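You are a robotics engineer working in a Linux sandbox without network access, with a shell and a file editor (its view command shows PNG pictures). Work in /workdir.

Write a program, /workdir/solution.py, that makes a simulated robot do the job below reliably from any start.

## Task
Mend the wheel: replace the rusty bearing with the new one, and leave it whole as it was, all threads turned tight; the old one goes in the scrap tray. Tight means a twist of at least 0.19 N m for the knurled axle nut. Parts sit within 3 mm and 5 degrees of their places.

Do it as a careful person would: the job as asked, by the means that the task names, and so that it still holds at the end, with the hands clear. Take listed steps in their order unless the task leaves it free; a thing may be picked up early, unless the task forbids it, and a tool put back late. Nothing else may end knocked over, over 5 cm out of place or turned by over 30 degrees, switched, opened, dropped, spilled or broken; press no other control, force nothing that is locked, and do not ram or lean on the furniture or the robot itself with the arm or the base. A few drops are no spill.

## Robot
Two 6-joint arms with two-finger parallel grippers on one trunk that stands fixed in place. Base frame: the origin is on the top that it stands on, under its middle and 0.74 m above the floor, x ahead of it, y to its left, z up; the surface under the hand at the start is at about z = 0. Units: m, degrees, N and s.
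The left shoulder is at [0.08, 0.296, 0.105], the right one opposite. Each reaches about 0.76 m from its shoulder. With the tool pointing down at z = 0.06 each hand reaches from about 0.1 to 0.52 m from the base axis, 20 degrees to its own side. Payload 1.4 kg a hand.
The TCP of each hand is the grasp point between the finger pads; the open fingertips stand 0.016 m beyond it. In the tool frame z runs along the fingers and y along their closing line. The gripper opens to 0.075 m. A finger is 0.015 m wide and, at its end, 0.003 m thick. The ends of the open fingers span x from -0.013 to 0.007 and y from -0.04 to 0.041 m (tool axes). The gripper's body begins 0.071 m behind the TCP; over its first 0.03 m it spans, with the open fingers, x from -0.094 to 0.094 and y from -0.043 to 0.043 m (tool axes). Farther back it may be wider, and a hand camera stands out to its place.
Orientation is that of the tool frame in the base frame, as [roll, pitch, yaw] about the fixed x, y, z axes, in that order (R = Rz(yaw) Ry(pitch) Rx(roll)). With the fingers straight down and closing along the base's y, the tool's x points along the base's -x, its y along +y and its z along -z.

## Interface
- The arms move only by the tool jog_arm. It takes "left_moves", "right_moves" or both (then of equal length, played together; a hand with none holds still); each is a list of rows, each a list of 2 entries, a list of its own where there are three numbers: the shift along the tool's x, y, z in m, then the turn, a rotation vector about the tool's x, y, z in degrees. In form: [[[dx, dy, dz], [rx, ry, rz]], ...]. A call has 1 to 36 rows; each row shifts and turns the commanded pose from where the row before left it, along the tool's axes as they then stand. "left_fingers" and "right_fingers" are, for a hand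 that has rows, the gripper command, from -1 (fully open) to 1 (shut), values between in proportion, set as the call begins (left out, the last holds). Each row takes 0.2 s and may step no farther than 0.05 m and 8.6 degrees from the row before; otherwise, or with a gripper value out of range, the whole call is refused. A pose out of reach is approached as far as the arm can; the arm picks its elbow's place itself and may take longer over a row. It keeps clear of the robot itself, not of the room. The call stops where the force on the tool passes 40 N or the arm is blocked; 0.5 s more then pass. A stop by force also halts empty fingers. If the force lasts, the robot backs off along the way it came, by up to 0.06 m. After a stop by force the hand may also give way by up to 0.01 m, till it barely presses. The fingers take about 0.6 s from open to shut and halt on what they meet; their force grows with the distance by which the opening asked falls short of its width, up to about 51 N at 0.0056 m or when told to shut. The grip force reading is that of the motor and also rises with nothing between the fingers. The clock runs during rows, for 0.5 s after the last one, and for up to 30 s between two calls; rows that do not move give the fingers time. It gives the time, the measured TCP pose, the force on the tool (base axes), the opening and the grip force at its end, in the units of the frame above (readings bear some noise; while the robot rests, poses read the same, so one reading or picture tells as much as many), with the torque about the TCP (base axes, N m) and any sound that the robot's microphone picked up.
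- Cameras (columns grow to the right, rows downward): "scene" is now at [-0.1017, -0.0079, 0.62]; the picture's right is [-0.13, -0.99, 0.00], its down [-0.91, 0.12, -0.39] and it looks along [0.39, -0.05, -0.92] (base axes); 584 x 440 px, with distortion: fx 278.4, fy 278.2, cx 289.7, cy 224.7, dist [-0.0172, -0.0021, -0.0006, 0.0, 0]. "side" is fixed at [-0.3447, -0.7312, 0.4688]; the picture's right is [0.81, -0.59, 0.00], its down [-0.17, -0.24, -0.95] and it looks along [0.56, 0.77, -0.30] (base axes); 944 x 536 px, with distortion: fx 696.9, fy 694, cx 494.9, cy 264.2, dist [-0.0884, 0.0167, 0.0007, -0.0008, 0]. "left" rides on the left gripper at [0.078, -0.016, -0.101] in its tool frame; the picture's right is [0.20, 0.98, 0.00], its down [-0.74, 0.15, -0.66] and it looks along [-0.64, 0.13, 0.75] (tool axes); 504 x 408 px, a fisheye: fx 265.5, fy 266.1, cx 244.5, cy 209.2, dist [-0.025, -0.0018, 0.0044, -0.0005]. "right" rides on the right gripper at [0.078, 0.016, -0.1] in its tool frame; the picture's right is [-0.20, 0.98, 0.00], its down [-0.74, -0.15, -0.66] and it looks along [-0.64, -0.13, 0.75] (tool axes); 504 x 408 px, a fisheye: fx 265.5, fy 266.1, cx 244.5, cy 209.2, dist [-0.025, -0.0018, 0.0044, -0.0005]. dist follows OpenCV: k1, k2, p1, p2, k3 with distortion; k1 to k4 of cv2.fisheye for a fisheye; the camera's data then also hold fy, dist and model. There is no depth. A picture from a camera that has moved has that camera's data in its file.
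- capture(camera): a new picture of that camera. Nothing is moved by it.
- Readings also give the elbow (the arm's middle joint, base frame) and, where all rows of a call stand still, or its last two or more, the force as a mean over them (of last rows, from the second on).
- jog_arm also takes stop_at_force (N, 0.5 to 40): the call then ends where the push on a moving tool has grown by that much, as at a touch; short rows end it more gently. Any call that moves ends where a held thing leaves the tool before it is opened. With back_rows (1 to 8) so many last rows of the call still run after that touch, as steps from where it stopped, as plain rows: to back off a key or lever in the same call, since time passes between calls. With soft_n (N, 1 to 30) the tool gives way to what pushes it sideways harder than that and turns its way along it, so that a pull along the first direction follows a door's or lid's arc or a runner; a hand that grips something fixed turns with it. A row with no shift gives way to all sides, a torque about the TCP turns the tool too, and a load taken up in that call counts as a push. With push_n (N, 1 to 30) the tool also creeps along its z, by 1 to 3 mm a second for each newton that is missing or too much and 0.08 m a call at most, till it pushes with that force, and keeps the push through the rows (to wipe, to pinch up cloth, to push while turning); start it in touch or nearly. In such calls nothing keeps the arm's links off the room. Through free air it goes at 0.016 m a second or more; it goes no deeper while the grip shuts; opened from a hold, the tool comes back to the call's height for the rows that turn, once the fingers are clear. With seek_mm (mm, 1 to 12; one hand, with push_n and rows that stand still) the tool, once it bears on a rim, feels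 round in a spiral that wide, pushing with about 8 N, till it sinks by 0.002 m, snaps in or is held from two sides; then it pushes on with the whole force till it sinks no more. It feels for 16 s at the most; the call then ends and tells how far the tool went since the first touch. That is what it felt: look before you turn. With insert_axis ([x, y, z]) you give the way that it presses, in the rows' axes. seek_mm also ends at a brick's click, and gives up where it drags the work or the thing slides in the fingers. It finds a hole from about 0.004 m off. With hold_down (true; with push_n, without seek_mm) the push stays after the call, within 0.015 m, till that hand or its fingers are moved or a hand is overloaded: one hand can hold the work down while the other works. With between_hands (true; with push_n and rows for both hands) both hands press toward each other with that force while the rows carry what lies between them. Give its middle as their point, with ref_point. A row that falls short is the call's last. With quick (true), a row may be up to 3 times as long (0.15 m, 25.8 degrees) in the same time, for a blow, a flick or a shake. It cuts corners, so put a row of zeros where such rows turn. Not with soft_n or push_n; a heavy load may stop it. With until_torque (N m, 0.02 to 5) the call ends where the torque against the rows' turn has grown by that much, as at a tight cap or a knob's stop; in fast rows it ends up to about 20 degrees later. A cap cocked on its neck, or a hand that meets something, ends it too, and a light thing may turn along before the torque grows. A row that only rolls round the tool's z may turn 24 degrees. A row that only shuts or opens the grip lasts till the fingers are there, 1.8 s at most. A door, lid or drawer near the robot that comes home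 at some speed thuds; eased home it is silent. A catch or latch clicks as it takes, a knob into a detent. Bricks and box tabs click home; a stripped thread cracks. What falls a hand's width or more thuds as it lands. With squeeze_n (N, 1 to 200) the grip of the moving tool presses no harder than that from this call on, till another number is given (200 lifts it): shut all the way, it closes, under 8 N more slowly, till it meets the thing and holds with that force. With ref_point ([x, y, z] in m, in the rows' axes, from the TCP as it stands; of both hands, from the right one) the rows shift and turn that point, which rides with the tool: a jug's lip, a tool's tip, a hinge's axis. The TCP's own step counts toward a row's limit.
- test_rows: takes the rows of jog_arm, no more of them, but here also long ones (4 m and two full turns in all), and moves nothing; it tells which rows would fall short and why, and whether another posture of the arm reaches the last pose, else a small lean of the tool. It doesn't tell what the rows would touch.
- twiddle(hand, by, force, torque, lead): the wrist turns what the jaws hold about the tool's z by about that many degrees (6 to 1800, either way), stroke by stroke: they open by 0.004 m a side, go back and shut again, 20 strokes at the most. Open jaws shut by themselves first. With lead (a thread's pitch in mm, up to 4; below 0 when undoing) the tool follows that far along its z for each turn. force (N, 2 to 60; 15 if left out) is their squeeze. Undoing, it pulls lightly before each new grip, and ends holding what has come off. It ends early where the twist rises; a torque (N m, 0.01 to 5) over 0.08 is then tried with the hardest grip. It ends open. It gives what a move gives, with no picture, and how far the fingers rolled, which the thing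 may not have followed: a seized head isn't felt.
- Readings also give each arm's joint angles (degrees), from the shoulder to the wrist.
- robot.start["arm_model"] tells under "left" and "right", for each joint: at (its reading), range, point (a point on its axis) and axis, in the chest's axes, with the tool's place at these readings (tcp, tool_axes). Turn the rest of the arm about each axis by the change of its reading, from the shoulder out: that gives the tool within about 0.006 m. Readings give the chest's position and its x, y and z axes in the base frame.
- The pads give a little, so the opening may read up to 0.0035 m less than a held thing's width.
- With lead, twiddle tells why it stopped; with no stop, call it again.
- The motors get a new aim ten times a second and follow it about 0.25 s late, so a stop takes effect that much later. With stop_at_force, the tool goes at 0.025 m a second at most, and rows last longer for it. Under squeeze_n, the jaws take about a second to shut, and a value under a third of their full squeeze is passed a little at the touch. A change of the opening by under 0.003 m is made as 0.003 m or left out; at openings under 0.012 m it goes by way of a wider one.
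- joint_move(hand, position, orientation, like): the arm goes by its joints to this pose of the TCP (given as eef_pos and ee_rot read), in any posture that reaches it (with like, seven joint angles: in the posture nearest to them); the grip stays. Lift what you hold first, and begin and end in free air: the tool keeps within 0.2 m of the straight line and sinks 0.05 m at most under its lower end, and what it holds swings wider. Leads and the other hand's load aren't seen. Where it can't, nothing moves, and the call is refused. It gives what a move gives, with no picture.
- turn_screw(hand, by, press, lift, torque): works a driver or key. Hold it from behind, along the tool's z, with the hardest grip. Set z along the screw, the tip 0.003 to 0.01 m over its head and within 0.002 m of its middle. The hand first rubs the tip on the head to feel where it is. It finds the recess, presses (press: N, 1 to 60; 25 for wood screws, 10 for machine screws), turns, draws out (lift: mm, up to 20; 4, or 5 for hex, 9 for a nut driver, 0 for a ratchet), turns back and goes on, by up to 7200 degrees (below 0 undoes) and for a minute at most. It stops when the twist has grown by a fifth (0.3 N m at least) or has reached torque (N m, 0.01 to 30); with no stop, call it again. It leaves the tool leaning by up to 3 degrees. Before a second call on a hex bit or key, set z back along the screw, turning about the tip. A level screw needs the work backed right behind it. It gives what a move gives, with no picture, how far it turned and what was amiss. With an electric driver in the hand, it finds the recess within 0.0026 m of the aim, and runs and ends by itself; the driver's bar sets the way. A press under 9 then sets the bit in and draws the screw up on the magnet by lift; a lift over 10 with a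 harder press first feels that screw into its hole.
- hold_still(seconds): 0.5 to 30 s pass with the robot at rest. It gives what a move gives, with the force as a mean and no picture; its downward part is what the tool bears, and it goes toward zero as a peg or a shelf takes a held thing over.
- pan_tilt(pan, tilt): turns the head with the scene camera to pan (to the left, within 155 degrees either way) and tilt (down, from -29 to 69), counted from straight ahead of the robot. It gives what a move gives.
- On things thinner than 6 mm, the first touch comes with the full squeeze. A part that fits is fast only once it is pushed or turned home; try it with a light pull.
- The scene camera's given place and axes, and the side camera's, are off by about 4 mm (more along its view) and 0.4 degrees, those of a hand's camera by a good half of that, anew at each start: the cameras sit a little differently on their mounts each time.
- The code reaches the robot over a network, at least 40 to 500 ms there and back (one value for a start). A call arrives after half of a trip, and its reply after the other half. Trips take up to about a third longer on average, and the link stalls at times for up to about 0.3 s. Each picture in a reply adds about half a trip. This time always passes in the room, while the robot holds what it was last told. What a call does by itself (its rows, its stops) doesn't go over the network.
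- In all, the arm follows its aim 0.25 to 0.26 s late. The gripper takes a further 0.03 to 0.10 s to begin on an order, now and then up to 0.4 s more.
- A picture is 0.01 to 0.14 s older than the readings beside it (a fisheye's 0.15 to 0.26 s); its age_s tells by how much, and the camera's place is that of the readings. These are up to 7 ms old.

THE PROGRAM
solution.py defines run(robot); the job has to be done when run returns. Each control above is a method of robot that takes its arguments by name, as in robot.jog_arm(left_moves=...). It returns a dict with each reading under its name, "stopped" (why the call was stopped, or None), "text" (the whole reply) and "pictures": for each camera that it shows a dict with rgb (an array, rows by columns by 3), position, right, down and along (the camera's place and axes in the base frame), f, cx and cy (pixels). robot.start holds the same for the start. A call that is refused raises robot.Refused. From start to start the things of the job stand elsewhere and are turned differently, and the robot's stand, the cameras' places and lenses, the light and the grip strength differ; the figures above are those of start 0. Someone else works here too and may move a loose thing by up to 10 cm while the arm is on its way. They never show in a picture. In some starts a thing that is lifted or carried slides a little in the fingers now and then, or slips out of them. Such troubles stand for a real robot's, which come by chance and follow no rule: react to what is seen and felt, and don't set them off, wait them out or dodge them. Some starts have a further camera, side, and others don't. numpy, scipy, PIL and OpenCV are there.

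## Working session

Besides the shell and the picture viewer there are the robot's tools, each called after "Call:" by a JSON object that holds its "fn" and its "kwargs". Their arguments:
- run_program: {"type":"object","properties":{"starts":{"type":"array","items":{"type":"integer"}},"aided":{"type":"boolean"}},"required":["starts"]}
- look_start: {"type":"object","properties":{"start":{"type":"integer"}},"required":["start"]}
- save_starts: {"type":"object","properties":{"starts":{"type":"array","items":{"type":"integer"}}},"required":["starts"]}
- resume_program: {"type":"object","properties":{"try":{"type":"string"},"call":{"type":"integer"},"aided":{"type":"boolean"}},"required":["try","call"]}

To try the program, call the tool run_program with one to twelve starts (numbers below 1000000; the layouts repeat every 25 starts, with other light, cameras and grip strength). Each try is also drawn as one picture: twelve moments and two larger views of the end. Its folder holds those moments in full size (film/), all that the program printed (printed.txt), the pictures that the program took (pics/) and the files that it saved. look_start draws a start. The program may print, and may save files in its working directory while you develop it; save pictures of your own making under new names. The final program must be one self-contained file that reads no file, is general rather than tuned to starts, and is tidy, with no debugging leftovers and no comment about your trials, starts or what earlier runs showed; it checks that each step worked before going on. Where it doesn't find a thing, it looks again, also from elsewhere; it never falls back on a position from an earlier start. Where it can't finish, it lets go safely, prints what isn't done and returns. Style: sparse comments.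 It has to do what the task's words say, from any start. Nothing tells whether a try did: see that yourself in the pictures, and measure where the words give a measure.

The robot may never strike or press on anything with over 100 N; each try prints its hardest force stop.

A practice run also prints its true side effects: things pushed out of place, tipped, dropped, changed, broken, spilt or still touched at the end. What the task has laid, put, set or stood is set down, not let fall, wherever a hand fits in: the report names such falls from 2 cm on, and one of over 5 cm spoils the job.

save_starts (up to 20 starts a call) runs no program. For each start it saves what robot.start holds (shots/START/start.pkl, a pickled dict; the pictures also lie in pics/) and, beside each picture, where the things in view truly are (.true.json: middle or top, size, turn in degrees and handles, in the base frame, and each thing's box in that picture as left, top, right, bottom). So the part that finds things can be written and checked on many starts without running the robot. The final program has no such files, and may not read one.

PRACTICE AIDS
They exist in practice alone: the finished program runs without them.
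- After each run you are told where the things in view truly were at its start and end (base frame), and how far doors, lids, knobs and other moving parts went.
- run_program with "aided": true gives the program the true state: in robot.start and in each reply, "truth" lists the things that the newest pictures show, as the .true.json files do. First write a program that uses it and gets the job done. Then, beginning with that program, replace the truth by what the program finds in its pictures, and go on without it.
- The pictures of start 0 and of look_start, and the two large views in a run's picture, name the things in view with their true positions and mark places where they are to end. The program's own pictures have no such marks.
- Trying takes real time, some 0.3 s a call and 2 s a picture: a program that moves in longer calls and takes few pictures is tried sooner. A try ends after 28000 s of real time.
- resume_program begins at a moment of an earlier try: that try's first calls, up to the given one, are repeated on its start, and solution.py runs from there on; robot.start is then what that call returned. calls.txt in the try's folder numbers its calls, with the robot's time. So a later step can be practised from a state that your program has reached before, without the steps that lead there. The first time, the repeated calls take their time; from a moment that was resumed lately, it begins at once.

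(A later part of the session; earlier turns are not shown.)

```bash
cd /workdir; cat src/d_arm.py
```

```text
# The arms

STILL = [[0, 0, 0], [0, 0, 0]]
WIDEST, BLOCKED = 0.075, 0.009
STIFFNESS = np.array([80.0, 80, 80, 40, 10, 10])
LAG = np.array([0, 0, 0, 0.5, 0.5, 0.5])
PAD = np.array([-0.002, 0, 0.01])
# The hand in tool axes, in mm; a finger's y counts from its inner face.
FINGER = np.array([(5, 0, 16), (5, 3, 16), (-4.4, 0, 16), (-4.4, 3, 16), (7, 0, -11), (7, 7, -11), (-28, 0, -11),
                   (-28, 7, -11), (7, 16, -32), (-46, 0, -32), (-46, 16, -32), (7, 25, -54), (-64, 25, -54),
                   (7, 0, -71), (7, 25, -71), (-79, 0, -71), (-79, 25, -71)]) / 1000
FINGER_HULL = np.vstack([FINGER, *(np.linspace(FINGER[a], FINGER[b], 4)[1:3] for a, b in ((2, 6), (3, 7), (6, 9), (7, 10)))])
FINGERTIP = np.array([(6.9, 5.4, -6), (4.9, 3, 16), (4.9, 0, 16), (-4.4, 0, 16), (-18.2, 0, 0)]) / 1000
RAIL = np.array([(7, y, z) for y in (-50, 50) for z in (-64, -110)]) / 1000
HAND_BALLS = np.array([(*(34 * toward(a) + [-44, 0, -88]), 18) for a in range(0, 360, 45)]
                      + [(-44, 0, z, 45) for z in (-130, -180, -230)] + [(75, 0, -112, 32), (30, 0, -125, 20)]) / 1000


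def pinch(part, tilt, aside=0.0, higher=0.0):
    """The part in tool axes, as a hand with that tilt should hold it."""
    axis = tool(0, tilt).T @ UP
    return part.body(PAD + [0, aside, 0] - (part.grip + higher) * axis, axis)


def tilt_of(hold):
    return np.degrees(np.arctan2(-hold.axis[0], -hold.axis[2]))


def propped(part, hold, tilt):
    """An upright stand-in for the held part, to set it down on its rim with the hand at that tilt."""
    axis, half = tool(0, tilt).T @ UP, part.shape.height / 2
    cos, sin = hold.axis @ axis, norm(np.cross(hold.axis, axis))
    return part.body(hold.at(half) - ((part.shape.a - [0, half]) @ [sin, -cos]).max() * axis, axis)


def stand(hold, foot, R):
    """The tool pose near R that stands what is held upright on foot."""
    R = rotv(np.cross(R @ hold.axis, UP)) @ R
    return foot - R @ hold.foot, R


def dragged(hold, foot, R):
    """About where the part ends when the finger that stands on it closes."""
    return foot - 0.025 * np.sign(hold.foot[1]) * R[:, 1] * LEVEL


def eased(length, step):
    """Shares of a way, row by row, with a soft start and end."""
    n = int(np.ceil(length / step - 1e-6))
    paces = np.array([0.5] + [1] * (n - 1) + [0.4, 0.1] if n > 1 else [1])
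    return np.cumsum(paces) / paces.sum()


def on_finger(points, gap, side):
    return (points + [0, gap / 2, 0]) * [1, side, 1]


class Arm:
    """Poses are true ones: they come from the read joints plus offsets that the hand camera learns, site by site."""

    def __init__(self, robot, name):
        self.robot, self.name = robot, name
        self.chain = Chain(robot.start['arm_model'][name], np.array(robot.start['chest position']))
        self.base = self.chain.points[0] * LEVEL
        self.offset = np.radians([0, 0.5, 0.5, 1.0, 0, 0])
        self.spread = np.diag(np.radians([2.5, 1.2, 1.2, 2.5, 2.0, 2.0]) ** 2)
        self.site, self.sites = 'axle', {}
        self.friction = np.radians([[0.35, 0.7, 0.65, 0.6, 0.55, 0.46], [0.43, 1.0, 1.0, 0.5, 0.64, 0.54]])
        self.gain, self.camera_shift = 1.0, np.zeros(3)
        self.part = self.hold = None
        self.load, self.width, self.unsure, self.heard = 0.0, 0.0, False, ''
        self.read(robot.start)
        self.aim = self.lead = self.learnt_at = self.q

    def read(self, reply):
        value = {key[len(self.name) + 1:]: np.array(v) for key, v in reply.items() if key.startswith(self.name + '_')}
        self.reading = value['eef_pos'], Rotation.from_euler('xyz', value['ee_rot'], degrees=True).as_matrix()
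        self.joints = value['joint angles'].tolist()
        self.q = self.chain.inverse(*self.reading, np.radians(self.joints)[self.chain.used])
        self.gap, self.twist = float(value['finger_gap']), value['moment'][2]
        self.heard += ' '.join(line for line in reply.get('text', '').split('\n') if 'heard' in line)
        self.reply = reply  #DEV

    @property
    def pose(self):
        return self.chain.forward(self.q + self.offset)[:2]

    @property
    def held(self):
        return self.hold.carried(*self.pose)

    def heading(self, p):
        return heading_of(p - self.base)

    def swung(self, q):
        return np.degrees(q[0]) * np.sign(self.chain.axes[0, 2])

    def perch(self, heading, radius=0.21):
        """Joint positions with the hand high up, at that heading and radius from the arm's base."""
        pose = self.base + [radius, 0, 0.213], tool(0, 14)
        q = self.chain.inverse(*pose, self.chain.guess(*pose))
        return np.r_[np.radians(heading) * np.sign(self.chain.axes[0, 2]), q[1:]]

    def gate(self, heading):
        """A perch on the way to that heading, well away from the trunk."""
        side = np.sign(self.base[1])
        return self.perch(side * max(side * heading, -25), 0.19)

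    def solve(self, pose, near=None):
        q = self.chain.inverse(*pose, self.chain.guess(*pose) if near is None else near + self.offset)
        return None if q is None else q - self.offset

    def slack(self, *poses):
        return min(self.chain.slack(self.solve(pose)) for pose in poses)

    def balls(self, q, gap=None):
        """The wrist, the hand and, unless a gap is given, what it holds, as balls (x, y, z, radius)."""
        fingers = np.vstack([on_finger(FINGER_HULL, gap or self.gap, side) for side in (-1, 1)])
        balls = [HAND_BALLS, np.c_[fingers, np.full(len(fingers), 0.001)]]
        if self.part and not gap:
            r = self.part.shape.height / 2
            rim = circle(self.hold.at(r), self.hold.axis, self.part.shape.radius - 0.8 * r)
            balls.append(np.c_[rim, np.full(len(rim), r)])
        balls = np.vstack(balls)
        p, R, points, axes = self.chain.links(q + self.offset)
        motor = points[4] + 0.04 * axes[4] * np.sign(axes[4] @ (points[4] - points[5]))
        return np.vstack([np.c_[p + balls[:, :3] @ R.T, balls[:, 3]], np.c_[[points[3], motor], [0.04, 0.036]]])

    def passes(self, path, then=()):
        """Whether the robot would follow these joint positions without meeting itself."""
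        aims = self.aims([*path, *then])[0]
        picks = np.unique(np.linspace(0, len(path) - 1, 36 - len(then)).round().astype(int))
        rows = self.rows([aims[i] for i in picks] + aims[len(path):], np.inf)[0]
        return 'short' not in self.robot.test_rows(**{self.name + '_moves': rows})['text']

    def anchor(self):
        """Makes the commanded pose a known one."""
        p, R = self.reading
        self.aim = self.lead = self.q
        angles = Rotation.from_matrix(R).as_euler('xyz', degrees=True)
        with suppress(self.robot.Refused):
            self.read(self.robot.joint_move(hand=self.name, position=p.tolist(), orientation=angles.tolist(), like=self.joints))

    def jog(self, rows, opening=None, **options):
        """Returns whether the rows ran out, rather than ending on the torque asked for."""
        if opening is not None:
            options[self.name + '_fingers'] = float(np.clip(1 - 2 * opening / WIDEST, -1, 1))
        reply = self.robot.jog_arm(**{self.name + '_moves': rows}, **options)
        self.read(reply)
        stop, short = reply['stopped'] or '', 'out of reach' in reply['text']
        note(self, reply)  #DEV
        if stop:
            self.aim = self.lead = self.q
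        elif short:
            self.anchor()
        if self.part and self.gap < max(self.width - 0.008, 0.005):
            raise Slipped(f'the {self.part.name} slipped out')
        if short or (stop and 'torque grew' not in stop):
            raise Trouble(stop or f'the {self.name} arm fell short')
        return not stop

    def fingers(self, opening):
        self.jog([STILL] * 2, opening)

    def rows(self, aims, scale=1):
        """The rows to these aims and the aim that they end in. The robot rounds rows, so the remainder is carried on."""
        rows, last, aims = [], self.aim, list(aims)
        p0, R0 = self.chain.forward(last)[:2]
        while aims:
            p, R = self.chain.forward(aims[0])[:2]
            shift, turn = (R0.T @ (p - p0)).round(4), np.degrees(logr(R0.T @ R)).round(1)
            if norm(shift) > 0.049 * scale or norm(turn) > 8.5 * scale:
                aims.insert(0, (last + aims[0]) / 2)
            else:
                rows.append([shift.tolist(), turn.tolist()])
                p0, R0, last = p0 + R0 @ shift, R0 @ rotv(np.radians(turn)), aims.pop(0)
        end = self.chain.inverse(p0, R0, last)
        return rows, last if end is None else end

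    def aims(self, path, push=0.0):
        """What to command for these joint positions: the aims lead by the joints' friction, lag and sag."""
        aims, lead, last, way = [], self.lead, self.q, np.zeros(6)
        for q in path:
            step = q - last
            moving = np.abs(step) > np.radians(0.025)
            way = np.where(moving, step + way * (way * step > 0), way)
            last = np.where(moving, q, last)
            lead = np.where(moving, q + np.where(step > 0, self.friction[0], -self.friction[1]), lead)
            sag = self.chain.forward(q)[2][2] * (self.load - push) / STIFFNESS
            aims.append(np.clip(lead + sag + LAG * step, self.chain.low + 0.003, self.chain.high - 0.003))
        return aims, lead, way

    def drive(self, path, push=0.0, free=0.0, **options):
        """Follows joint positions; a move through free air corrects the friction by the share free of its error."""
        if any(self.chain.slack(q) < -4 for q in path):
            raise Trouble(f'the {self.name} arm cannot reach that far')
        q0 = self.q  #DEV
        aims, self.lead, way = self.aims([*path, path[-1]], push)
        rows, self.aim = self.rows(aims, 3 if options.get('quick') else 1)
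        rows.append(STILL)
        finished = all(self.jog(rows[i:i + 36], **options) for i in range(0, len(rows), 36))
        DRIVES.append((self.name, DEV['clock'], q0, path[-1], way, self.aim, self.q, free, self.load, push, self.friction, finished, self.part and self.part.name))  #DEV
        if free:
            short = np.clip(path[-1] - self.q, -0.01, 0.01) * free
            self.friction = np.clip(self.friction + [short * (way > 0), -short * (way < 0)], 0.001, 0.03)
        return finished

    def follow(self, poses, **options):
        path = [self.q]
        for pose in poses:
            path.append(self.solve(pose, path[-1]))
            if path[-1] is None:
                raise Trouble(f'the {self.name} arm cannot reach that far')
        return self.drive(path[1:], **options)

    def move(self, pose, step=0.015, **options):
        (p0, R0), (p, R) = self.pose, pose
        turn = logr(R0.T @ R)
        shares = eased(max(norm(p - p0) / step, np.degrees(norm(turn)) / 4), 1)
        return self.follow([(p0 + s * (p - p0), R0 @ rotv(s * turn)) for s in shares], **options)

    def settle(self, pose, within, **options):
        """Moves, and again until the hand is that close to the pose or proves blocked; returns how far off it ends."""
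        self.move(pose, **options)
        for _ in range(2):
            log('  settle', (self.pose[0] - pose[0]) * 1000, np.degrees(logr(self.pose[1] @ pose[1].T)))  #DEV
            if within < norm(self.pose[0] - pose[0]) < BLOCKED:
                self.move(pose, free=0.6)
        return norm(self.pose[0] - pose[0])

    def rise(self, height, **options):
        """Goes straight up, as far toward that height of the TCP as the arm reaches."""
        p, R = self.pose
        for z in np.arange(height, p[2], -0.01):
            if self.chain.slack(self.solve((p * LEVEL + z * UP, R), self.q)) > 1:
                return self.move((p * LEVEL + z * UP, R), **options)

    def let_go(self, opening):
        self.part = self.hold = None
        self.load, self.lead = 0.0, self.q
        rows, self.aim = self.rows([self.q])
        self.jog(rows)
        self.fingers(opening)

    def hand_view(self, pic):
        """The picture with its camera in tool axes."""
        view, (p, R) = View(pic, self.gain), self.reading
        view.carry(self.camera_shift - R.T @ p, R.T)
        return view

    def glance(self):
        return self.hand_view(self.robot.capture(camera=self.name)['pictures'][self.name])

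    def look(self):
        view = self.glance()
        for side in (-1, 1):
            finger = on_finger(FINGER, self.gap, side)
            view.hide(finger[:8])
            view.hide(finger[4:])
        view.hide(RAIL)
        view.carry(*self.pose)
        return view

    def check_camera(self, views):
        """Learns from the open grey fingers where the camera really sits, and its colour cast."""
        view, steps = views[-1], np.arange(-13, 13.1, 0.25)
        shifts = np.stack(np.meshgrid(steps, steps), -1).reshape(-1, 2)
        glow = np.mean([np.log(np.maximum(v.rgb[..., 0] - 0.5 * v.rgb[..., 2], 0) + 15) for v in views], axis=0)
        found, slopes, backs = [], [], []
        for side in (-1, 1):
            corners, counts = on_finger(FINGERTIP, self.gap, side), (14, 3, 4, 12)
            T = np.repeat(np.diff(corners, axis=0), counts, axis=0)
            P = np.repeat(corners[:-1], counts, axis=0) + T * np.concatenate([(np.arange(n) + 0.5) / n for n in counts])[:, None]
            uv = view.project(P)
            n = unit(view.project(P + 0.01 * T) - uv)[:, ::-1] * [-side, side]
            outside, inside = (view.sample(uv + shifts[:, None] + s * n, glow) for s in (1, -1))
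            found.append(shifts[np.clip(outside - inside, -0.3, 0.5).mean(1).argmax()])
            tip = on_finger(np.array([0.004, 0.001, 0.01]), self.gap, side)
            slopes.append((view.project(tip + 1e-5 * np.eye(3)) - view.project(tip)).T / 1e-5)
            backs += [on_finger(np.array([0.007, y, z]), self.gap, side) for y in (0.008, 0.014) for z in (-0.04, -0.05, -0.06)]
        J, found = np.vstack(slopes), np.concatenate(found)
        shift = np.linalg.lstsq(J, found, rcond=None)[0]
        log(self.name, 'camera', shift * 1000, 'res %.2f' % np.abs(J @ shift - found).max())  #DEV
        if np.abs(J @ shift - found).max() < 1.5:
            self.camera_shift = -shift
        greys = [v.sample(view.project(np.array([backs])))[0] for v in views]
        self.gain = balance(np.median(np.vstack(greys), axis=0), 0.0)

    def work_at(self, site):
        if site != self.site:
            self.sites[self.site] = self.offset, self.spread, self.learnt_at
            self.offset, self.spread, self.learnt_at = self.sites.get(site, self.sites[self.site])
            self.site = site

    def learn(self, seen, known, play=0.0002):
        """Shifts the offsets so that what was seen lies where it is known to be, within play; returns it in that place."""
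        gone = np.degrees(np.abs(self.q - self.learnt_at))
        spread = self.spread + np.diag(np.radians(0.05 + 0.1 * np.tanh(gone) + 0.008 * gone.max()) ** 2)
        noise = seen.spread + np.diag(np.square([play, play, 0.0002, 0.003, 0.003]))
        seen, start = seen.within(*self.pose), self.offset
        for _ in range(3):
            p, R, J = self.chain.forward(self.q + self.offset)
            body = seen.carried(p, R)
            H = np.vstack([J[:3] + np.cross(J[3:].T, body.centre - p).T, np.cross(J[3:].T, body.axis).T[:2]])
            miss = np.r_[known.centre - body.centre, (known.axis - body.axis)[:2]]
            K = spread @ H.T @ np.linalg.inv(H @ spread @ H.T + noise)
            self.offset = start + K @ (miss + H @ (self.offset - start))
        self.spread, self.learnt_at = (np.eye(6) - K @ H) @ spread, self.q
        return seen.carried(*self.pose)
```

```bash
cd /workdir; sed -n 1,450p src/e_job.py
```

```text
# The job

CLEAR, HOVER = 0.16, 0.07
TILTS, TILT_PLAY = (-35, 45), 8
THREAD_TOP = 0.128
FAINT, FOUND, SURE = 0.31, 0.42, 0.5
DISH_RADIUS, DISH_HEIGHT = 0.041, 0.09
TIGHT, WRIST_FRICTION, FIRM = 0.19, 0.2, 0.6
FOLDED = np.radians(150)  # with the elbow bent more, the wrist may touch the upper arm
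POLE_LEAN = np.array([-0.31, 0, 0])


class Job:
    def __init__(self, robot):
        self.robot = robot
        self.left, self.right = Arm(robot, 'left'), Arm(robot, 'right')
        self.stack = [RUSTY, WHEEL, OUTER, COLLAR, NUT, CAP]
        self.place = {}
        self.fallen = {}  # the axes of parts that do not simply stand on the table or sit on the axle
        self.axle = self.tray = self.leaflet = None
        self.examined, self.tried = [], []  # places looked at and grips tried since the last good grip
        self.tilt, self.posture, self.floor = {}, {}, {}
        self.stroke = 0

    def body(self, part):
        return part.lying(self.place[part], self.fallen.get(part, UP))

    def from_axle(self, p):
        return norm((p - self.axle)[:2])

    def forget(self, part):
        if part in self.stack:
            self.stack.remove(part)
        self.place.pop(part, None)
        self.fallen.pop(part, None)

    # Keeping clear

    def clearance(self, balls, skip=()):
        """The least distance of the balls from the things around; blocks are upright, rounded boxes."""
        blocks = [(0 * UP, 0, (0, 0), 0.055, 0.075)]
        blocks += [(arm.base, 0, (0, 0), 0.052, 0.16) for arm in (self.left, self.right)]
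        if self.axle is not None:
            blocks += [(self.axle, 0, (0, 0), radius, top)
                       for shape, radius, top in ((STAND, 0.075, 0.008), (AXLE, 0.019, AXLE.height)) if shape not in skip]
        if self.tray:
            middle, yaw = self.tray
            blocks += [(middle + TRAY_HALF[i % 2] * toward(yaw + 90 * i), yaw + 90 * i, (0, TRAY_HALF[1 - i % 2]), 0.005, TRAY_RIM)
                       for i in range(4)]
        P = balls[:, :3]
        pole = np.maximum(P[:, 2:] - 0.09, 0) * POLE_LEAN
        distances = [self.off_leaflet(P) - 0.012, norm(P * LEVEL - pole, axis=1) - 0.02]
        distances += [self.body(part).distance(P) for part in self.place if part not in skip]
        for middle, yaw, half, radius, top in blocks:
            beside = norm(np.maximum(np.abs((P - middle) @ np.c_[toward(yaw), toward(yaw + 90)]) - half, 0), axis=1) - radius
            above = P[:, 2] - top
            distances.append(np.hypot(np.maximum(beside, 0), np.maximum(above, 0)) + np.minimum(np.maximum(beside, above), 0))
        return (np.min(distances, axis=0) - balls[:, 3]).min()

    def room_at(self, foot, part):
        return self.clearance(np.r_[foot, part.shape.radius][None], [part])

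    def off_leaflet(self, P):
        if not self.leaflet:
            return np.ones(len(P))
        edge, yaw = self.leaflet
        behind, along, z = (P - edge) @ toward(yaw), (P - edge) @ toward(yaw + 90), P[:, 2]
        ahead = z * np.cos(LEAFLET_SLOPE) - behind * np.sin(LEAFLET_SLOPE)
        return np.max([ahead, np.abs(along) - LEAFLET_HALF, z - LEAFLET_TOP, behind - LEAFLET_DEPTH], axis=0)

    def over_table(self, arm, q):
        """Behind the trunk, and right of the tray and the right arm, the table ends; what stands there is not seen."""
        elbow, wrist = arm.chain.links(q)[2][2:4]
        edge = min(self.right.base[1], self.tray[0][1]) - 0.03
        return min(elbow[1] + 0.07, wrist[1]) > edge and (wrist[0] > 0.02 or abs(wrist[1]) > 0.25)

    def way(self, arm, *stops):
        """Joint positions from where the arm is through these stops, and the room at each."""
        corners = np.array([arm.q, *stops])
        far = np.r_[0, np.cumsum(np.abs(np.diff(corners, axis=0)).max(1) + 1e-6)]
        path = np.array([np.interp(far[-1] * eased(np.degrees(far[-1]), 5.5), far, joint) for joint in corners.T]).T
        return list(path), [min(self.clearance(b), (b[:, 2] - b[:, 3]).min() - 0.02) for b in map(arm.balls, (arm.q, *path))]

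    def route(self, arm, goal):
        """The first way to the goal that keeps well clear of everything, else the clearest."""
        if arm.chain.slack(goal) < -2:
            raise Trouble(f'the {arm.name} arm cannot reach that far')
        a, b = arm.swung(arm.q), arm.swung(goal)
        detours = [[arm.perch(h, r) for h in headings]
                   for headings in ([(a + b) / 2], [a], [b], [a, b]) for r in (0.21, 0.17, 0.26)]
        detours += [[arm.gate(a)], [arm.gate(b)], [arm.perch(a, 0.17), arm.gate(a)]]
        narrow = []
        for detour in [[]] + detours:
            path, room = self.way(arm, *detour, goal)
            log('route', arm.name, arm.chain.forward(goal + arm.offset)[0] * 1000, 'vias', len(detour), 'room %.0f' % (min(room) * 1000))  #DEV
            if min(room) < min(0.022, room[0], room[-1]) - 0.003:
                if min(room) > min(0.003, room[0], room[-1]) - 0.003:
                    narrow.append((min(room), path))
            elif arm.passes(path):
                return path
        for _, path in sorted(narrow, key=lambda option: -option[0]):
            if arm.passes(path):
                return path
        raise Trouble(f'the {arm.name} arm finds no clear way')

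    def go(self, arm, goal, **options):
        arm.drive(self.route(arm, goal), free=0.4, **options)

    def travel(self, arm, pose, **options):
        self.go(arm, arm.solve(pose), **options)

    def rest(self, arm):
        self.go(arm, arm.perch(60 if arm is self.left else 0))

    def postures(self, arm, hold, foot, opening, lift, skip=(), yaws=range(-130, 131, 10)):
        """Orientations in which the hand can stand there and rise by lift, as (merit, room, R), the best first."""
        found = []
        for yaw in yaws:
            R = stand(hold, foot, tool(arm.heading(foot) + yaw, tilt_of(hold)))[1]
            joints = [arm.solve(stand(hold, foot + z * UP, R)) for z in (0, lift)]
            slack = min(map(arm.chain.slack, joints))
            hands = [arm.balls(q, opening) for q in joints] if slack > 2 else None
            if hands and (hands[0] @ [0, 0, 1, -1.15]).min() > -0.003:
                room = min(self.clearance(balls, skip) for balls in hands)
                found.append((min(room, 0.025) + 0.0004 * min(slack, 12) - 0.00002 * abs(yaw), room, R))
        return sorted(found, key=lambda option: -option[0])

    def best_posture(self, arm, hold, foot, *more):
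        for _, _, R in self.postures(arm, hold, foot, *more):
            return R
        raise Trouble(f'the {arm.name} hand cannot get to {foot.round(2)}')

    def grips(self, arm, part):
        """The grips on a loose part that have room, the best first; some have it nearer to one finger. The last resort
        is one fingertip on its top, which drags it into the open. Beside the stand, the fingertips stay above its plate.
        A tipped part is taken across its level diameter, else by its faces."""
        foot, axis, usual, options = self.place[part], self.fallen.get(part, UP), self.tilt[arm.name], []
        top, rim = part.shape.height + 0.002, WIDEST / 2 + part.shape.radius - 0.0035
        height = max(min(0.0155 - foot[2], top) * (self.from_axle(foot) < 0.125), part.grip)
        facing = {yaw: abs(axis @ toward(arm.heading(foot) + yaw + 90)) for yaw in range(-130, 131, 10)}
        across, faces = [yaw for yaw in facing if facing[yaw] < 0.2], [yaw for yaw in facing if facing[yaw] > 0.96]
        ways = [(usual + more, aside, height, part.opening, across) for more in (0, -6, 6) for aside in (0, -0.008, 0.008)]
        openings = [(part.opening, across), (part.width + 0.012, across)]
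        if part in self.fallen:
            openings.append((part.shape.height + 0.028, faces))
        elif part is not WHEEL:
            ways += [(tilt, aside, part.shape.height, WIDEST, across) for tilt in (-25, -15) for aside in (-rim, rim)]
        ways += [(tilt, 0, height, *opening) for tilt in np.linspace(*TILTS, 9) for opening in openings]
        skip = [STAND, part] if part.small or axis[2] > 0.95 else [STAND]
        wanted = min(self.room_at(foot, part) + 0.018, 0.06)
        for tilt, aside, height, usual_opening, yaws in ways:
            hold = pinch(part, tilt, aside, height - part.grip)
            opening, drags = min(usual_opening + 2 * abs(aside), WIDEST), abs(aside) == rim
            for merit, room, R in self.postures(arm, hold, foot, opening, HOVER, skip, yaws):
                held = part.body(foot, R.T @ axis)
                cost = 0.0005 * abs(tilt_of(held) - usual) + abs(aside) + 0.04 * abs(held.axis[1]) + 0.01 * (opening < part.opening)
                worth = 4 * (room > 0.01) + (-1 if drags or room < 0.002 else 2 if self.askew(arm, held) else 4)
                worth -= 2 * sum(dragging == drags and R[:, 1] @ line > 0.85 for dragging, line in self.tried)
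                helps = not drags or self.room_at(dragged(hold, foot, R), part) > wanted
                if helps and room > (-0.004 if part in self.fallen else 0.002):
                    options.append((merit - cost, worth, hold, R, opening, room))
        return [option[1:] for option in sorted(options, key=lambda option: (-option[1], -option[0]))]

    def may_dip(self, arm, path, hold, foot, R, play=0.0):
        """Whether, at the end of that path, the robot lets the hand go down to the foot and up, with play to all sides."""
        shifts = [abs(z) * UP + play * toward(90 * i) for i, z in enumerate(np.linspace(HOVER, -HOVER, 15))]
        joints = [arm.solve(stand(hold, foot + shift, R), path[-1]) for shift in shifts]
        return min(map(arm.chain.slack, joints)) >= 0 and arm.passes(path, joints)

    def approach(self, arm, part):
        """The best grip that the arm can get to, with some play if that can be had, and the way there."""
        foot, best = self.place[part], (-1, None)
        log('  approach', foot * 1000, np.degrees(arm.offset))  #DEV
        for worth, hold, R, opening, room in self.grips(arm, part):
            if best[0] >= worth + 5:
                break
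            goal = arm.solve(stand(hold, foot + HOVER * UP, R))
            path, passing = self.way(arm, goal)
            if min(passing) < 0.012:
                folded = self.way(arm, arm.perch(arm.swung(goal), 0.17), goal)
                path, passing = max((path, passing), folded, key=lambda way: min(way[1]))
            worth += min(passing) > 0.012
            grade = 0  #DEV
            for play, points in ((0.004, 4), (0, 1)):
                if min(passing) > 0.002 and worth + points > best[0] and self.may_dip(arm, path, hold, foot, R, play):
                    best = worth + points, (hold, R, opening, room, path)
                    grade = worth + points  #DEV
                    DEV['choice'] = 'tilt %.0f yaw %.0f aside %.0f room %.0f' % (tilt_of(hold), (np.degrees(np.arctan2(-R[0, 1], R[1, 1])) - arm.heading(foot) + 180) % 360 - 180, hold.foot[1] * 1000, room * 1000), 'passing %.0f grade %d' % (min(passing) * 1000, grade)  #DEV
            log('  try tilt %.0f yaw %.0f aside %.0f room %.0f' % (tilt_of(hold), (np.degrees(np.arctan2(-R[0, 1], R[1, 1])) - arm.heading(foot) + 180) % 360 - 180, hold.foot[1] * 1000, room * 1000), 'passing %.0f grade %d' % (min(passing) * 1000, grade), DEV.pop('rows', '') if not grade else '')  #DEV
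        if best[1] is None:
            raise Beyond(f'the {arm.name} hand cannot get to the {part.name}')
        log('  chose', *DEV['choice'])  #DEV
        return best[1]

    def askew(self, arm, hold):
        return abs(tilt_of(hold) - self.tilt[arm.name]) > TILT_PLAY + 4 or abs(hold.axis[1]) > 0.5

    # Finding things

    def overview(self, pan=0):
        self.robot.pan_tilt(pan=pan, tilt=66)
        pic = self.robot.capture(camera='scene')['pictures']['scene']
        table = Plan(View(pic), 0.2 * toward(pan), 0.25, 0.01)
        return View(pic, balance(np.median(table.rgb[table.seen > 0], axis=0), WOOD))

    def survey(self):
        for pan in (0, -30, 30):
            view = self.overview(pan)
            score, foot = Plan(view, 0.25 * toward(pan) + 0.09 * UP, 0.45, 0.002).rounds(WHEEL.shape, 1)[0]
            if score > 0.45 and self.axle is None:
                self.axle = foot
            self.see_tray(view, 0.25 * toward(pan), 0.55)
            if self.axle is not None and self.tray:
                break
        else:
            raise Trouble('the wheel and the scrap tray were not both found')
        self.place = {part: self.axle + part.seat * UP for part in self.stack}
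        self.map_table(self.right, view)
        behind = Plan(view, np.array([self.axle[0] + 0.52, self.axle[1], 0]), 0.5, 0.005)
        score, middle, yaw = behind.oblong(STEEL, (0.015, LEAFLET_HALF), (0.03, 0, 0.03), range(-44, 45, 2))
        if score > 0.45:
            self.leaflet = middle - 0.015 * toward(yaw), yaw
        for foot in self.candidates(view, SPARE, self.axle, 0.5)[:1]:
            self.place[SPARE] = foot
        log('survey', self.axle * 1000, self.tray, self.leaflet, self.place.get(SPARE))  #DEV

    def map_table(self, arm, view):
        """Notes how far the table beside the arm is bare around each point."""
        plan = Plan(view, arm.base + 0.15 * toward(60), 0.35, 0.004)
        colour = tint(cv2.blur(plan.rgb, (3, 3)))
        wood = np.median(colour[(plan.seen > 0) & (np.abs(colour - WOOD) < 0.2).all(-1)], axis=0)
        taken = cv2.morphologyEx(np.uint8((np.abs(colour - wood) > 0.075).any(-1) * plan.seen), cv2.MORPH_OPEN, np.ones((5, 5)))
        bare = cv2.distanceTransform(1 - taken, cv2.DIST_L2, 5) * plan.step
        self.floor[arm.name] = plan.points, np.where(plan.seen, bare, 0.002)

    def see_tray(self, view, near, half):
        plan = Plan(view, near * LEVEL + 0.034 * UP, half, 0.004)
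        score, middle, yaw = plan.oblong(GOLD, TRAY_HALF, (0.02,) * 3, range(0, 180, 6))
        log('  tray %.2f' % score, middle * 1000, yaw)  #DEV
        if score > 0.4:
            self.tray = middle, yaw
        return score > 0.4

    def in_tray(self, foot):
        middle, yaw = self.tray
        return (np.abs((foot - middle) @ np.c_[toward(yaw), toward(yaw + 90)]) < TRAY_HALF - 0.005).all()

    def candidates(self, view, part, near, half, level=0.0, tipped=False):
        """Places that look like the part and are not taken by something else. A tipped part may lie on another one."""
        plan = Plan(view, near * LEVEL + (level + 0.85 * part.shape.height) * UP, half, 0.002)
        others = [foot * LEVEL for other, foot in self.place.items()
                  if other is not part and (not tipped or other is WHEEL or other.shape is part.shape)] + [self.axle]
        peaks = plan.rounds(part.shape, 5) + (plan.rounds(BEARING_ON_EDGE, 5) if tipped and part.shape is BEARING else [])
        return [foot + level * UP for score, foot in sorted(peaks, key=lambda peak: -peak[0])
                if score > 0.12 and norm(foot - others, axis=1).min() > 0.025 and self.off_leaflet(foot[None])[0] > 0]

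    def assembly(self, without=None):
        shapes = [(part.shape, self.place[part][2]) for part in self.stack if part is not without]
        return Body([(AXLE, 0.0)] + shapes, self.axle)

    def surroundings(self, arm):
        return [Body([(STAND, 0.0)], self.axle)] + ([arm.held] if arm.part else [])

    def sight_axle(self, arm, wide=False):
        """Corrects the arm by what is on the axle."""
        view, seen = arm.look(), self.assembly()
        if wide:
            seen.foot = Plan(view, self.axle + 0.09 * UP, 0.16, 0.002).rounds(WHEEL.shape, 1)[0][1]
        quality = track(view, seen, self.surroundings(arm), reaches=(24, 12, 6, 3, 2, 2)[0 if wide else 1:], lean=6)
        log_fit('axle', quality, seen, self.assembly())  #DEV
        if quality > FOUND:
            arm.learn(seen, self.assembly())
        return quality > FOUND

    def sight_on_axle(self, arm, part, heights):
        """Looks for the part at about these heights on the axle; notes where it is."""
        view, below = arm.look(), self.assembly(without=part)
        for z in (z for z in heights if z >= part.seat):
            seen, base = part.body(self.axle + z * UP), self.assembly(without=part)
            if WHEEL in self.stack and part is not WHEEL and track(view, base, [seen]) > FOUND:
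                log_fit('base', 1, base, below)  #DEV
                seen = part.body(base.at(z), base.axis)
            else:
                base = below
            quality = track(view, seen, [base, *self.surroundings(arm)], loose=0.004, lean=2)
            foot = frame(base.axis).T @ (seen.centre - base.foot) - seen.middle * UP
            log('  on axle', part.name, 'q=%.2f' % quality, foot * 1000, 'seat', part.seat * 1000, 'lean %.1f' % seen.lean)  #DEV
            if quality > FOUND and norm(foot[:2]) < 0.007:
                if abs(foot[2] - part.seat) < (0.0025 if base is not below else 0.004):
                    foot = part.seat * UP
                self.place[part] = self.axle + max(foot[2], part.seat) * UP
                if part not in self.stack:
                    self.stack.append(part)
                return True
        return False

    def sight_loose(self, arm, part, near):
        """Looks for the part on the table; notes where it is, and corrects the arm's height and lean by it."""
        if part in self.fallen and not self.stands(self.body(part)):
            return self.sight_fallen(arm, part)
        view = arm.look()
        for foot in sorted(self.candidates(view, part, near, 0.22)[:3], key=lambda foot: norm(foot - near) > 0.03):
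            level = TRAY_FLOOR * self.in_tray(foot)
            seen = part.body(foot + level * UP)
            quality = track(view, seen, lean=3)
            log_fit(part.name, quality, seen, part.body(near))  #DEV
            if quality > FOUND and abs(seen.foot[2]) < 0.025 and seen.lean < 12:
                seen = arm.learn(seen, part.body(seen.centre * LEVEL + level * UP), play=0.1)
                self.place[part] = seen.centre * LEVEL + level * UP
                self.fallen.pop(part, None)
                return True
        return part in self.fallen and self.sight_fallen(arm, part)

    def stands(self, body):
        return body.lean < 12 and body.foot[2] < 0.025 and self.from_axle(body.foot) > 0.09

    def sight_fallen(self, arm, part):
        """Beside the axle, the things on it show where the hand is; then the part need not be seen well."""
        seen = self.body(part)
        placed = self.from_axle(seen.foot) < 0.12 and WHEEL in self.stack and self.sight_axle(arm)
        reaches, loose = ((5, 3, 2, 2), 0.003) if placed else ((20, 10, 5, 3, 2, 2), 0.01)
        quality = track(arm.look(), seen, [self.assembly()], reaches, loose, 5, part.small)
        log_fit(part.name + ' fallen %d' % placed, quality, seen, self.body(part))  #DEV
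        if quality > (FOUND if placed else FAINT):
            self.place[part], self.fallen[part] = part.place_of(seen), seen.axis
        return placed or quality > FAINT

    def look_at(self, arm, target, side, distances):
        """A picture of the target, from that many degrees to the side; None if the hand cannot get there."""
        for distance, beyond, tilt in product(distances, (0, 0.07), (10, 30, -15, 45)):
            R = tool(arm.heading(target) + side, tilt)
            p = target - distance * R[:, 2] - beyond * R[:, 0]
            q = arm.solve((p, R))
            if arm.chain.slack(q) > 2 and self.over_table(arm, q) and self.clearance(arm.balls(q)) > 0.025:
                try:
                    path = self.route(arm, q)
                except Trouble:
                    continue
                arm.drive(path, free=0.4)
                if self.from_axle(target) < 0.12 and WHEEL in self.stack:
                    self.sight_axle(arm)
                return arm.look()
        return None

    def lies(self, view, part, target, half):
        """The ways in which the part may lie around the target, on the table or on the wheel, the best first."""
        others, fits, on_wheel = [self.assembly()], [], target[2] > 0.06 and part is not WHEEL
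        axes = [UP, -UP] + [leaning(lean, a) for lean in (35, 65, 95, 130) for a in range(0, 360, 40)]
        if on_wheel and part in (CAP, COLLAR):
            for a in range(0, 360, 15):
                axes = [leaning(lean, a) for lean in (-120, -90, -60, 60, 90, 120)] + [toward(a + 90), toward(a - 90)]
                middle = self.axle + DISH_RADIUS * toward(a) + DISH_HEIGHT * UP
                fits += tumble(view, part, middle, axes, others, reaches=(8, 4, 2, 2), loose=0.002, lean=8)
        else:
            for foot in self.candidates(view, part, target, half, 0.085 * on_wheel, True)[:4]:
                middle = foot + max(0.012, part.shape.height / 2) * UP
                fits += tumble(view, part, middle, axes, others, reaches=(16, 8, 4, 3, 2, 2), loose=0.02, lean=20)
        return sorted([(quality, seen) for quality, seen in fits if quality > FOUND and self.credible(view, part, seen)],
                      key=lambda fit: -fit[0])

    def credible(self, view, part, seen):
        """Whether the part could lie there and be seen, or only something else that looks like it."""
        middle = seen.at(part.shape.height / 2)
        sight = np.c_[np.linspace(view.eye, middle, 30), np.zeros(30)]
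        rim = circle(middle, seen.axis, min(part.shape.radius, 0.021))
        return (-0.02 < middle[2] < 0.13 and min(norm(middle - arm.base) for arm in (self.left, self.right)) < 0.6
                and middle[0] > -0.08 and self.clearance(sight, [part]) > -0.013
                and self.assembly().distance(rim).min() > -0.004 and self.off_leaflet(rim).min() > -0.01)

    def confirm(self, view, part, quality, guess):
        """Tries a guess on another picture; returns a score and the better fit. In the open, nothing rests at a slant."""
        seen = part.body(guess.foot, guess.axis)
        again = track(view, seen, [self.assembly()], (12, 6, 3, 2, 2), 0.005, 5, part.small)
        rests = 0.04 if (seen.lean + 12) % 90 < 24 else -0.06 * (self.room_at(seen.centre, part) > 0.01)
        score = (quality + again) / 2 - 0.5 * norm(seen.axis - guess.axis) + rests
        if score > 0.4: log('   lie %.2f %.2f score %.2f lean %.0f to %.0f' % (quality, again, score, seen.lean, heading_of(seen.axis)), seen.at(part.shape.height / 2) * 1000)  #DEV
        return score * (again > FAINT), seen

    def examine(self, arm, part, target):
        """Finds how the part lies near the target. One picture leaves open which way it leans, so two must agree."""
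        looks, promising = [], target[2] > 0.06
        log('  examine', target * 1000, true_place(arm, part))  #DEV
        for side in (-25, 25, 70, -70, 110, -110):
            view = self.look_at(arm, target, side, part.shape.radius + np.array([0.08, 0.12, 0.18, 0.26]))
            if not view:
                continue
            looks.append((view, self.lies(view, part, target, 0.06 + part.shape.radius)[:8]))
            log('   look', side, ['%.2f' % quality for quality, _ in looks[-1][1][:2]], 'pic', DEV['pics'])  #DEV
            promising |= any(quality > 0.55 for quality, _ in looks[-1][1])
            fits = [self.confirm(other, part, *guess) for (_, guesses), (other, _) in permutations(looks, 2) for guess in guesses]
            score, seen = max(fits, key=lambda fit: fit[0], default=(0, None))
            if score > SURE:
                self.place[part], self.fallen[part] = part.place_of(seen), seen.axis
                if self.stands(seen):
                    self.sight_loose(arm, part, seen.foot * LEVEL)
                log('  found', self.place[part] * 1000, self.fallen.get(part))  #DEV
                return True
            if len(looks) == (4 if promising else 2):
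                break
        return False

    def search(self, arm, part, near):
        """Looks for a part that is not where it was thought to be: on the axle, on the wheel, then ever farther off."""
        self.forget(part)
        if self.from_axle(near) < 0.09 and part.seat >= max([0] + [other.seat for other in self.stack]):
            self.over_axle(arm)
            if self.sight_on_axle(arm, part, (part.seat, part.seat + 0.008, 0.112, THREAD_TOP)):
                return
        arm.work_at('table')
        if self.from_axle(near) < 0.15 and WHEEL in self.stack and self.examine(arm, part, self.axle + DISH_HEIGHT * UP):
            return
        near, glimpses = near * LEVEL, []
        spots = [arm.base + radius * toward(a) for radius in (0.22, 0.48) for a in range(-105, 106, 42)]
        spots = sorted([near, self.axle] + spots, key=lambda spot: norm(spot - near))
        for spot in spots:
            view = self.look_at(arm, spot, 0, (0.17, 0.25, 0.35))
            log('  sweep', spot * 1000, view is not None)  #DEV
            glimpses += [(quality - 0.5 * np.clip(norm(seen.centre - near) - 0.08, 0, 0.26), seen.centre)
                         for quality, seen in (self.lies(view, part, spot, 0.25) if view else []) if quality > SURE]
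            for promise, glimpse in sorted(glimpses, key=lambda option: -option[0]):
                if (promise > SURE or spot is spots[-1]) and all(norm(glimpse - p) > 0.04 for p in self.examined):
                    log('  promise %.2f' % promise)  #DEV
                    self.examined.append(glimpse)
                    if self.examine(arm, part, glimpse):
                        return
        self.examined.clear()
        raise Beyond(f'the {arm.name} hand camera does not find the {part.name}')

    def parking_spot(self, arm, hold, owner, yaw):
        """The nearest bare piece of table on the owner's side that leaves room for the part and the hands, if any."""
        part, (points, bare) = arm.part, self.floor[owner.name]
        holds = {owner: pinch(part, self.tilt[owner.name]), arm: hold}
        headings = [*range(20, 116, 5), *range(15, -61, -5)] if owner is self.left else range(60, -16, -5)
        best = -np.inf, None
        for heading, radius in product(headings, (0.24, 0.27, 0.3, 0.21, 0.33, 0.36)):
            foot = owner.base + radius * toward(heading)
            joints = [(a, a.solve(stand(h, foot + z * UP, tool(a.heading(foot) + yaw, tilt_of(h)))))
                      for a, h in holds.items() for z in (0, 0.06)]
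            if any(a.chain.slack(q) < 5 or q[2] > FOLDED for a, q in joints):
                continue
            hands = np.vstack([a.balls(q, part.opening) for a, q in joints])
            room = min(self.clearance(hands) - 0.025, self.room_at(foot, part) - 0.04)
            free = bare.flat[norm(points - foot, axis=-1).argmin()]
            score = min(room, 0) + 0.5 * min(free - part.shape.radius - 0.045, 0)
            if score >= 0:
                return foot
            if room > -0.035 and free > 0 and score > best[0]:
                best = score, foot
        return best[1]
```

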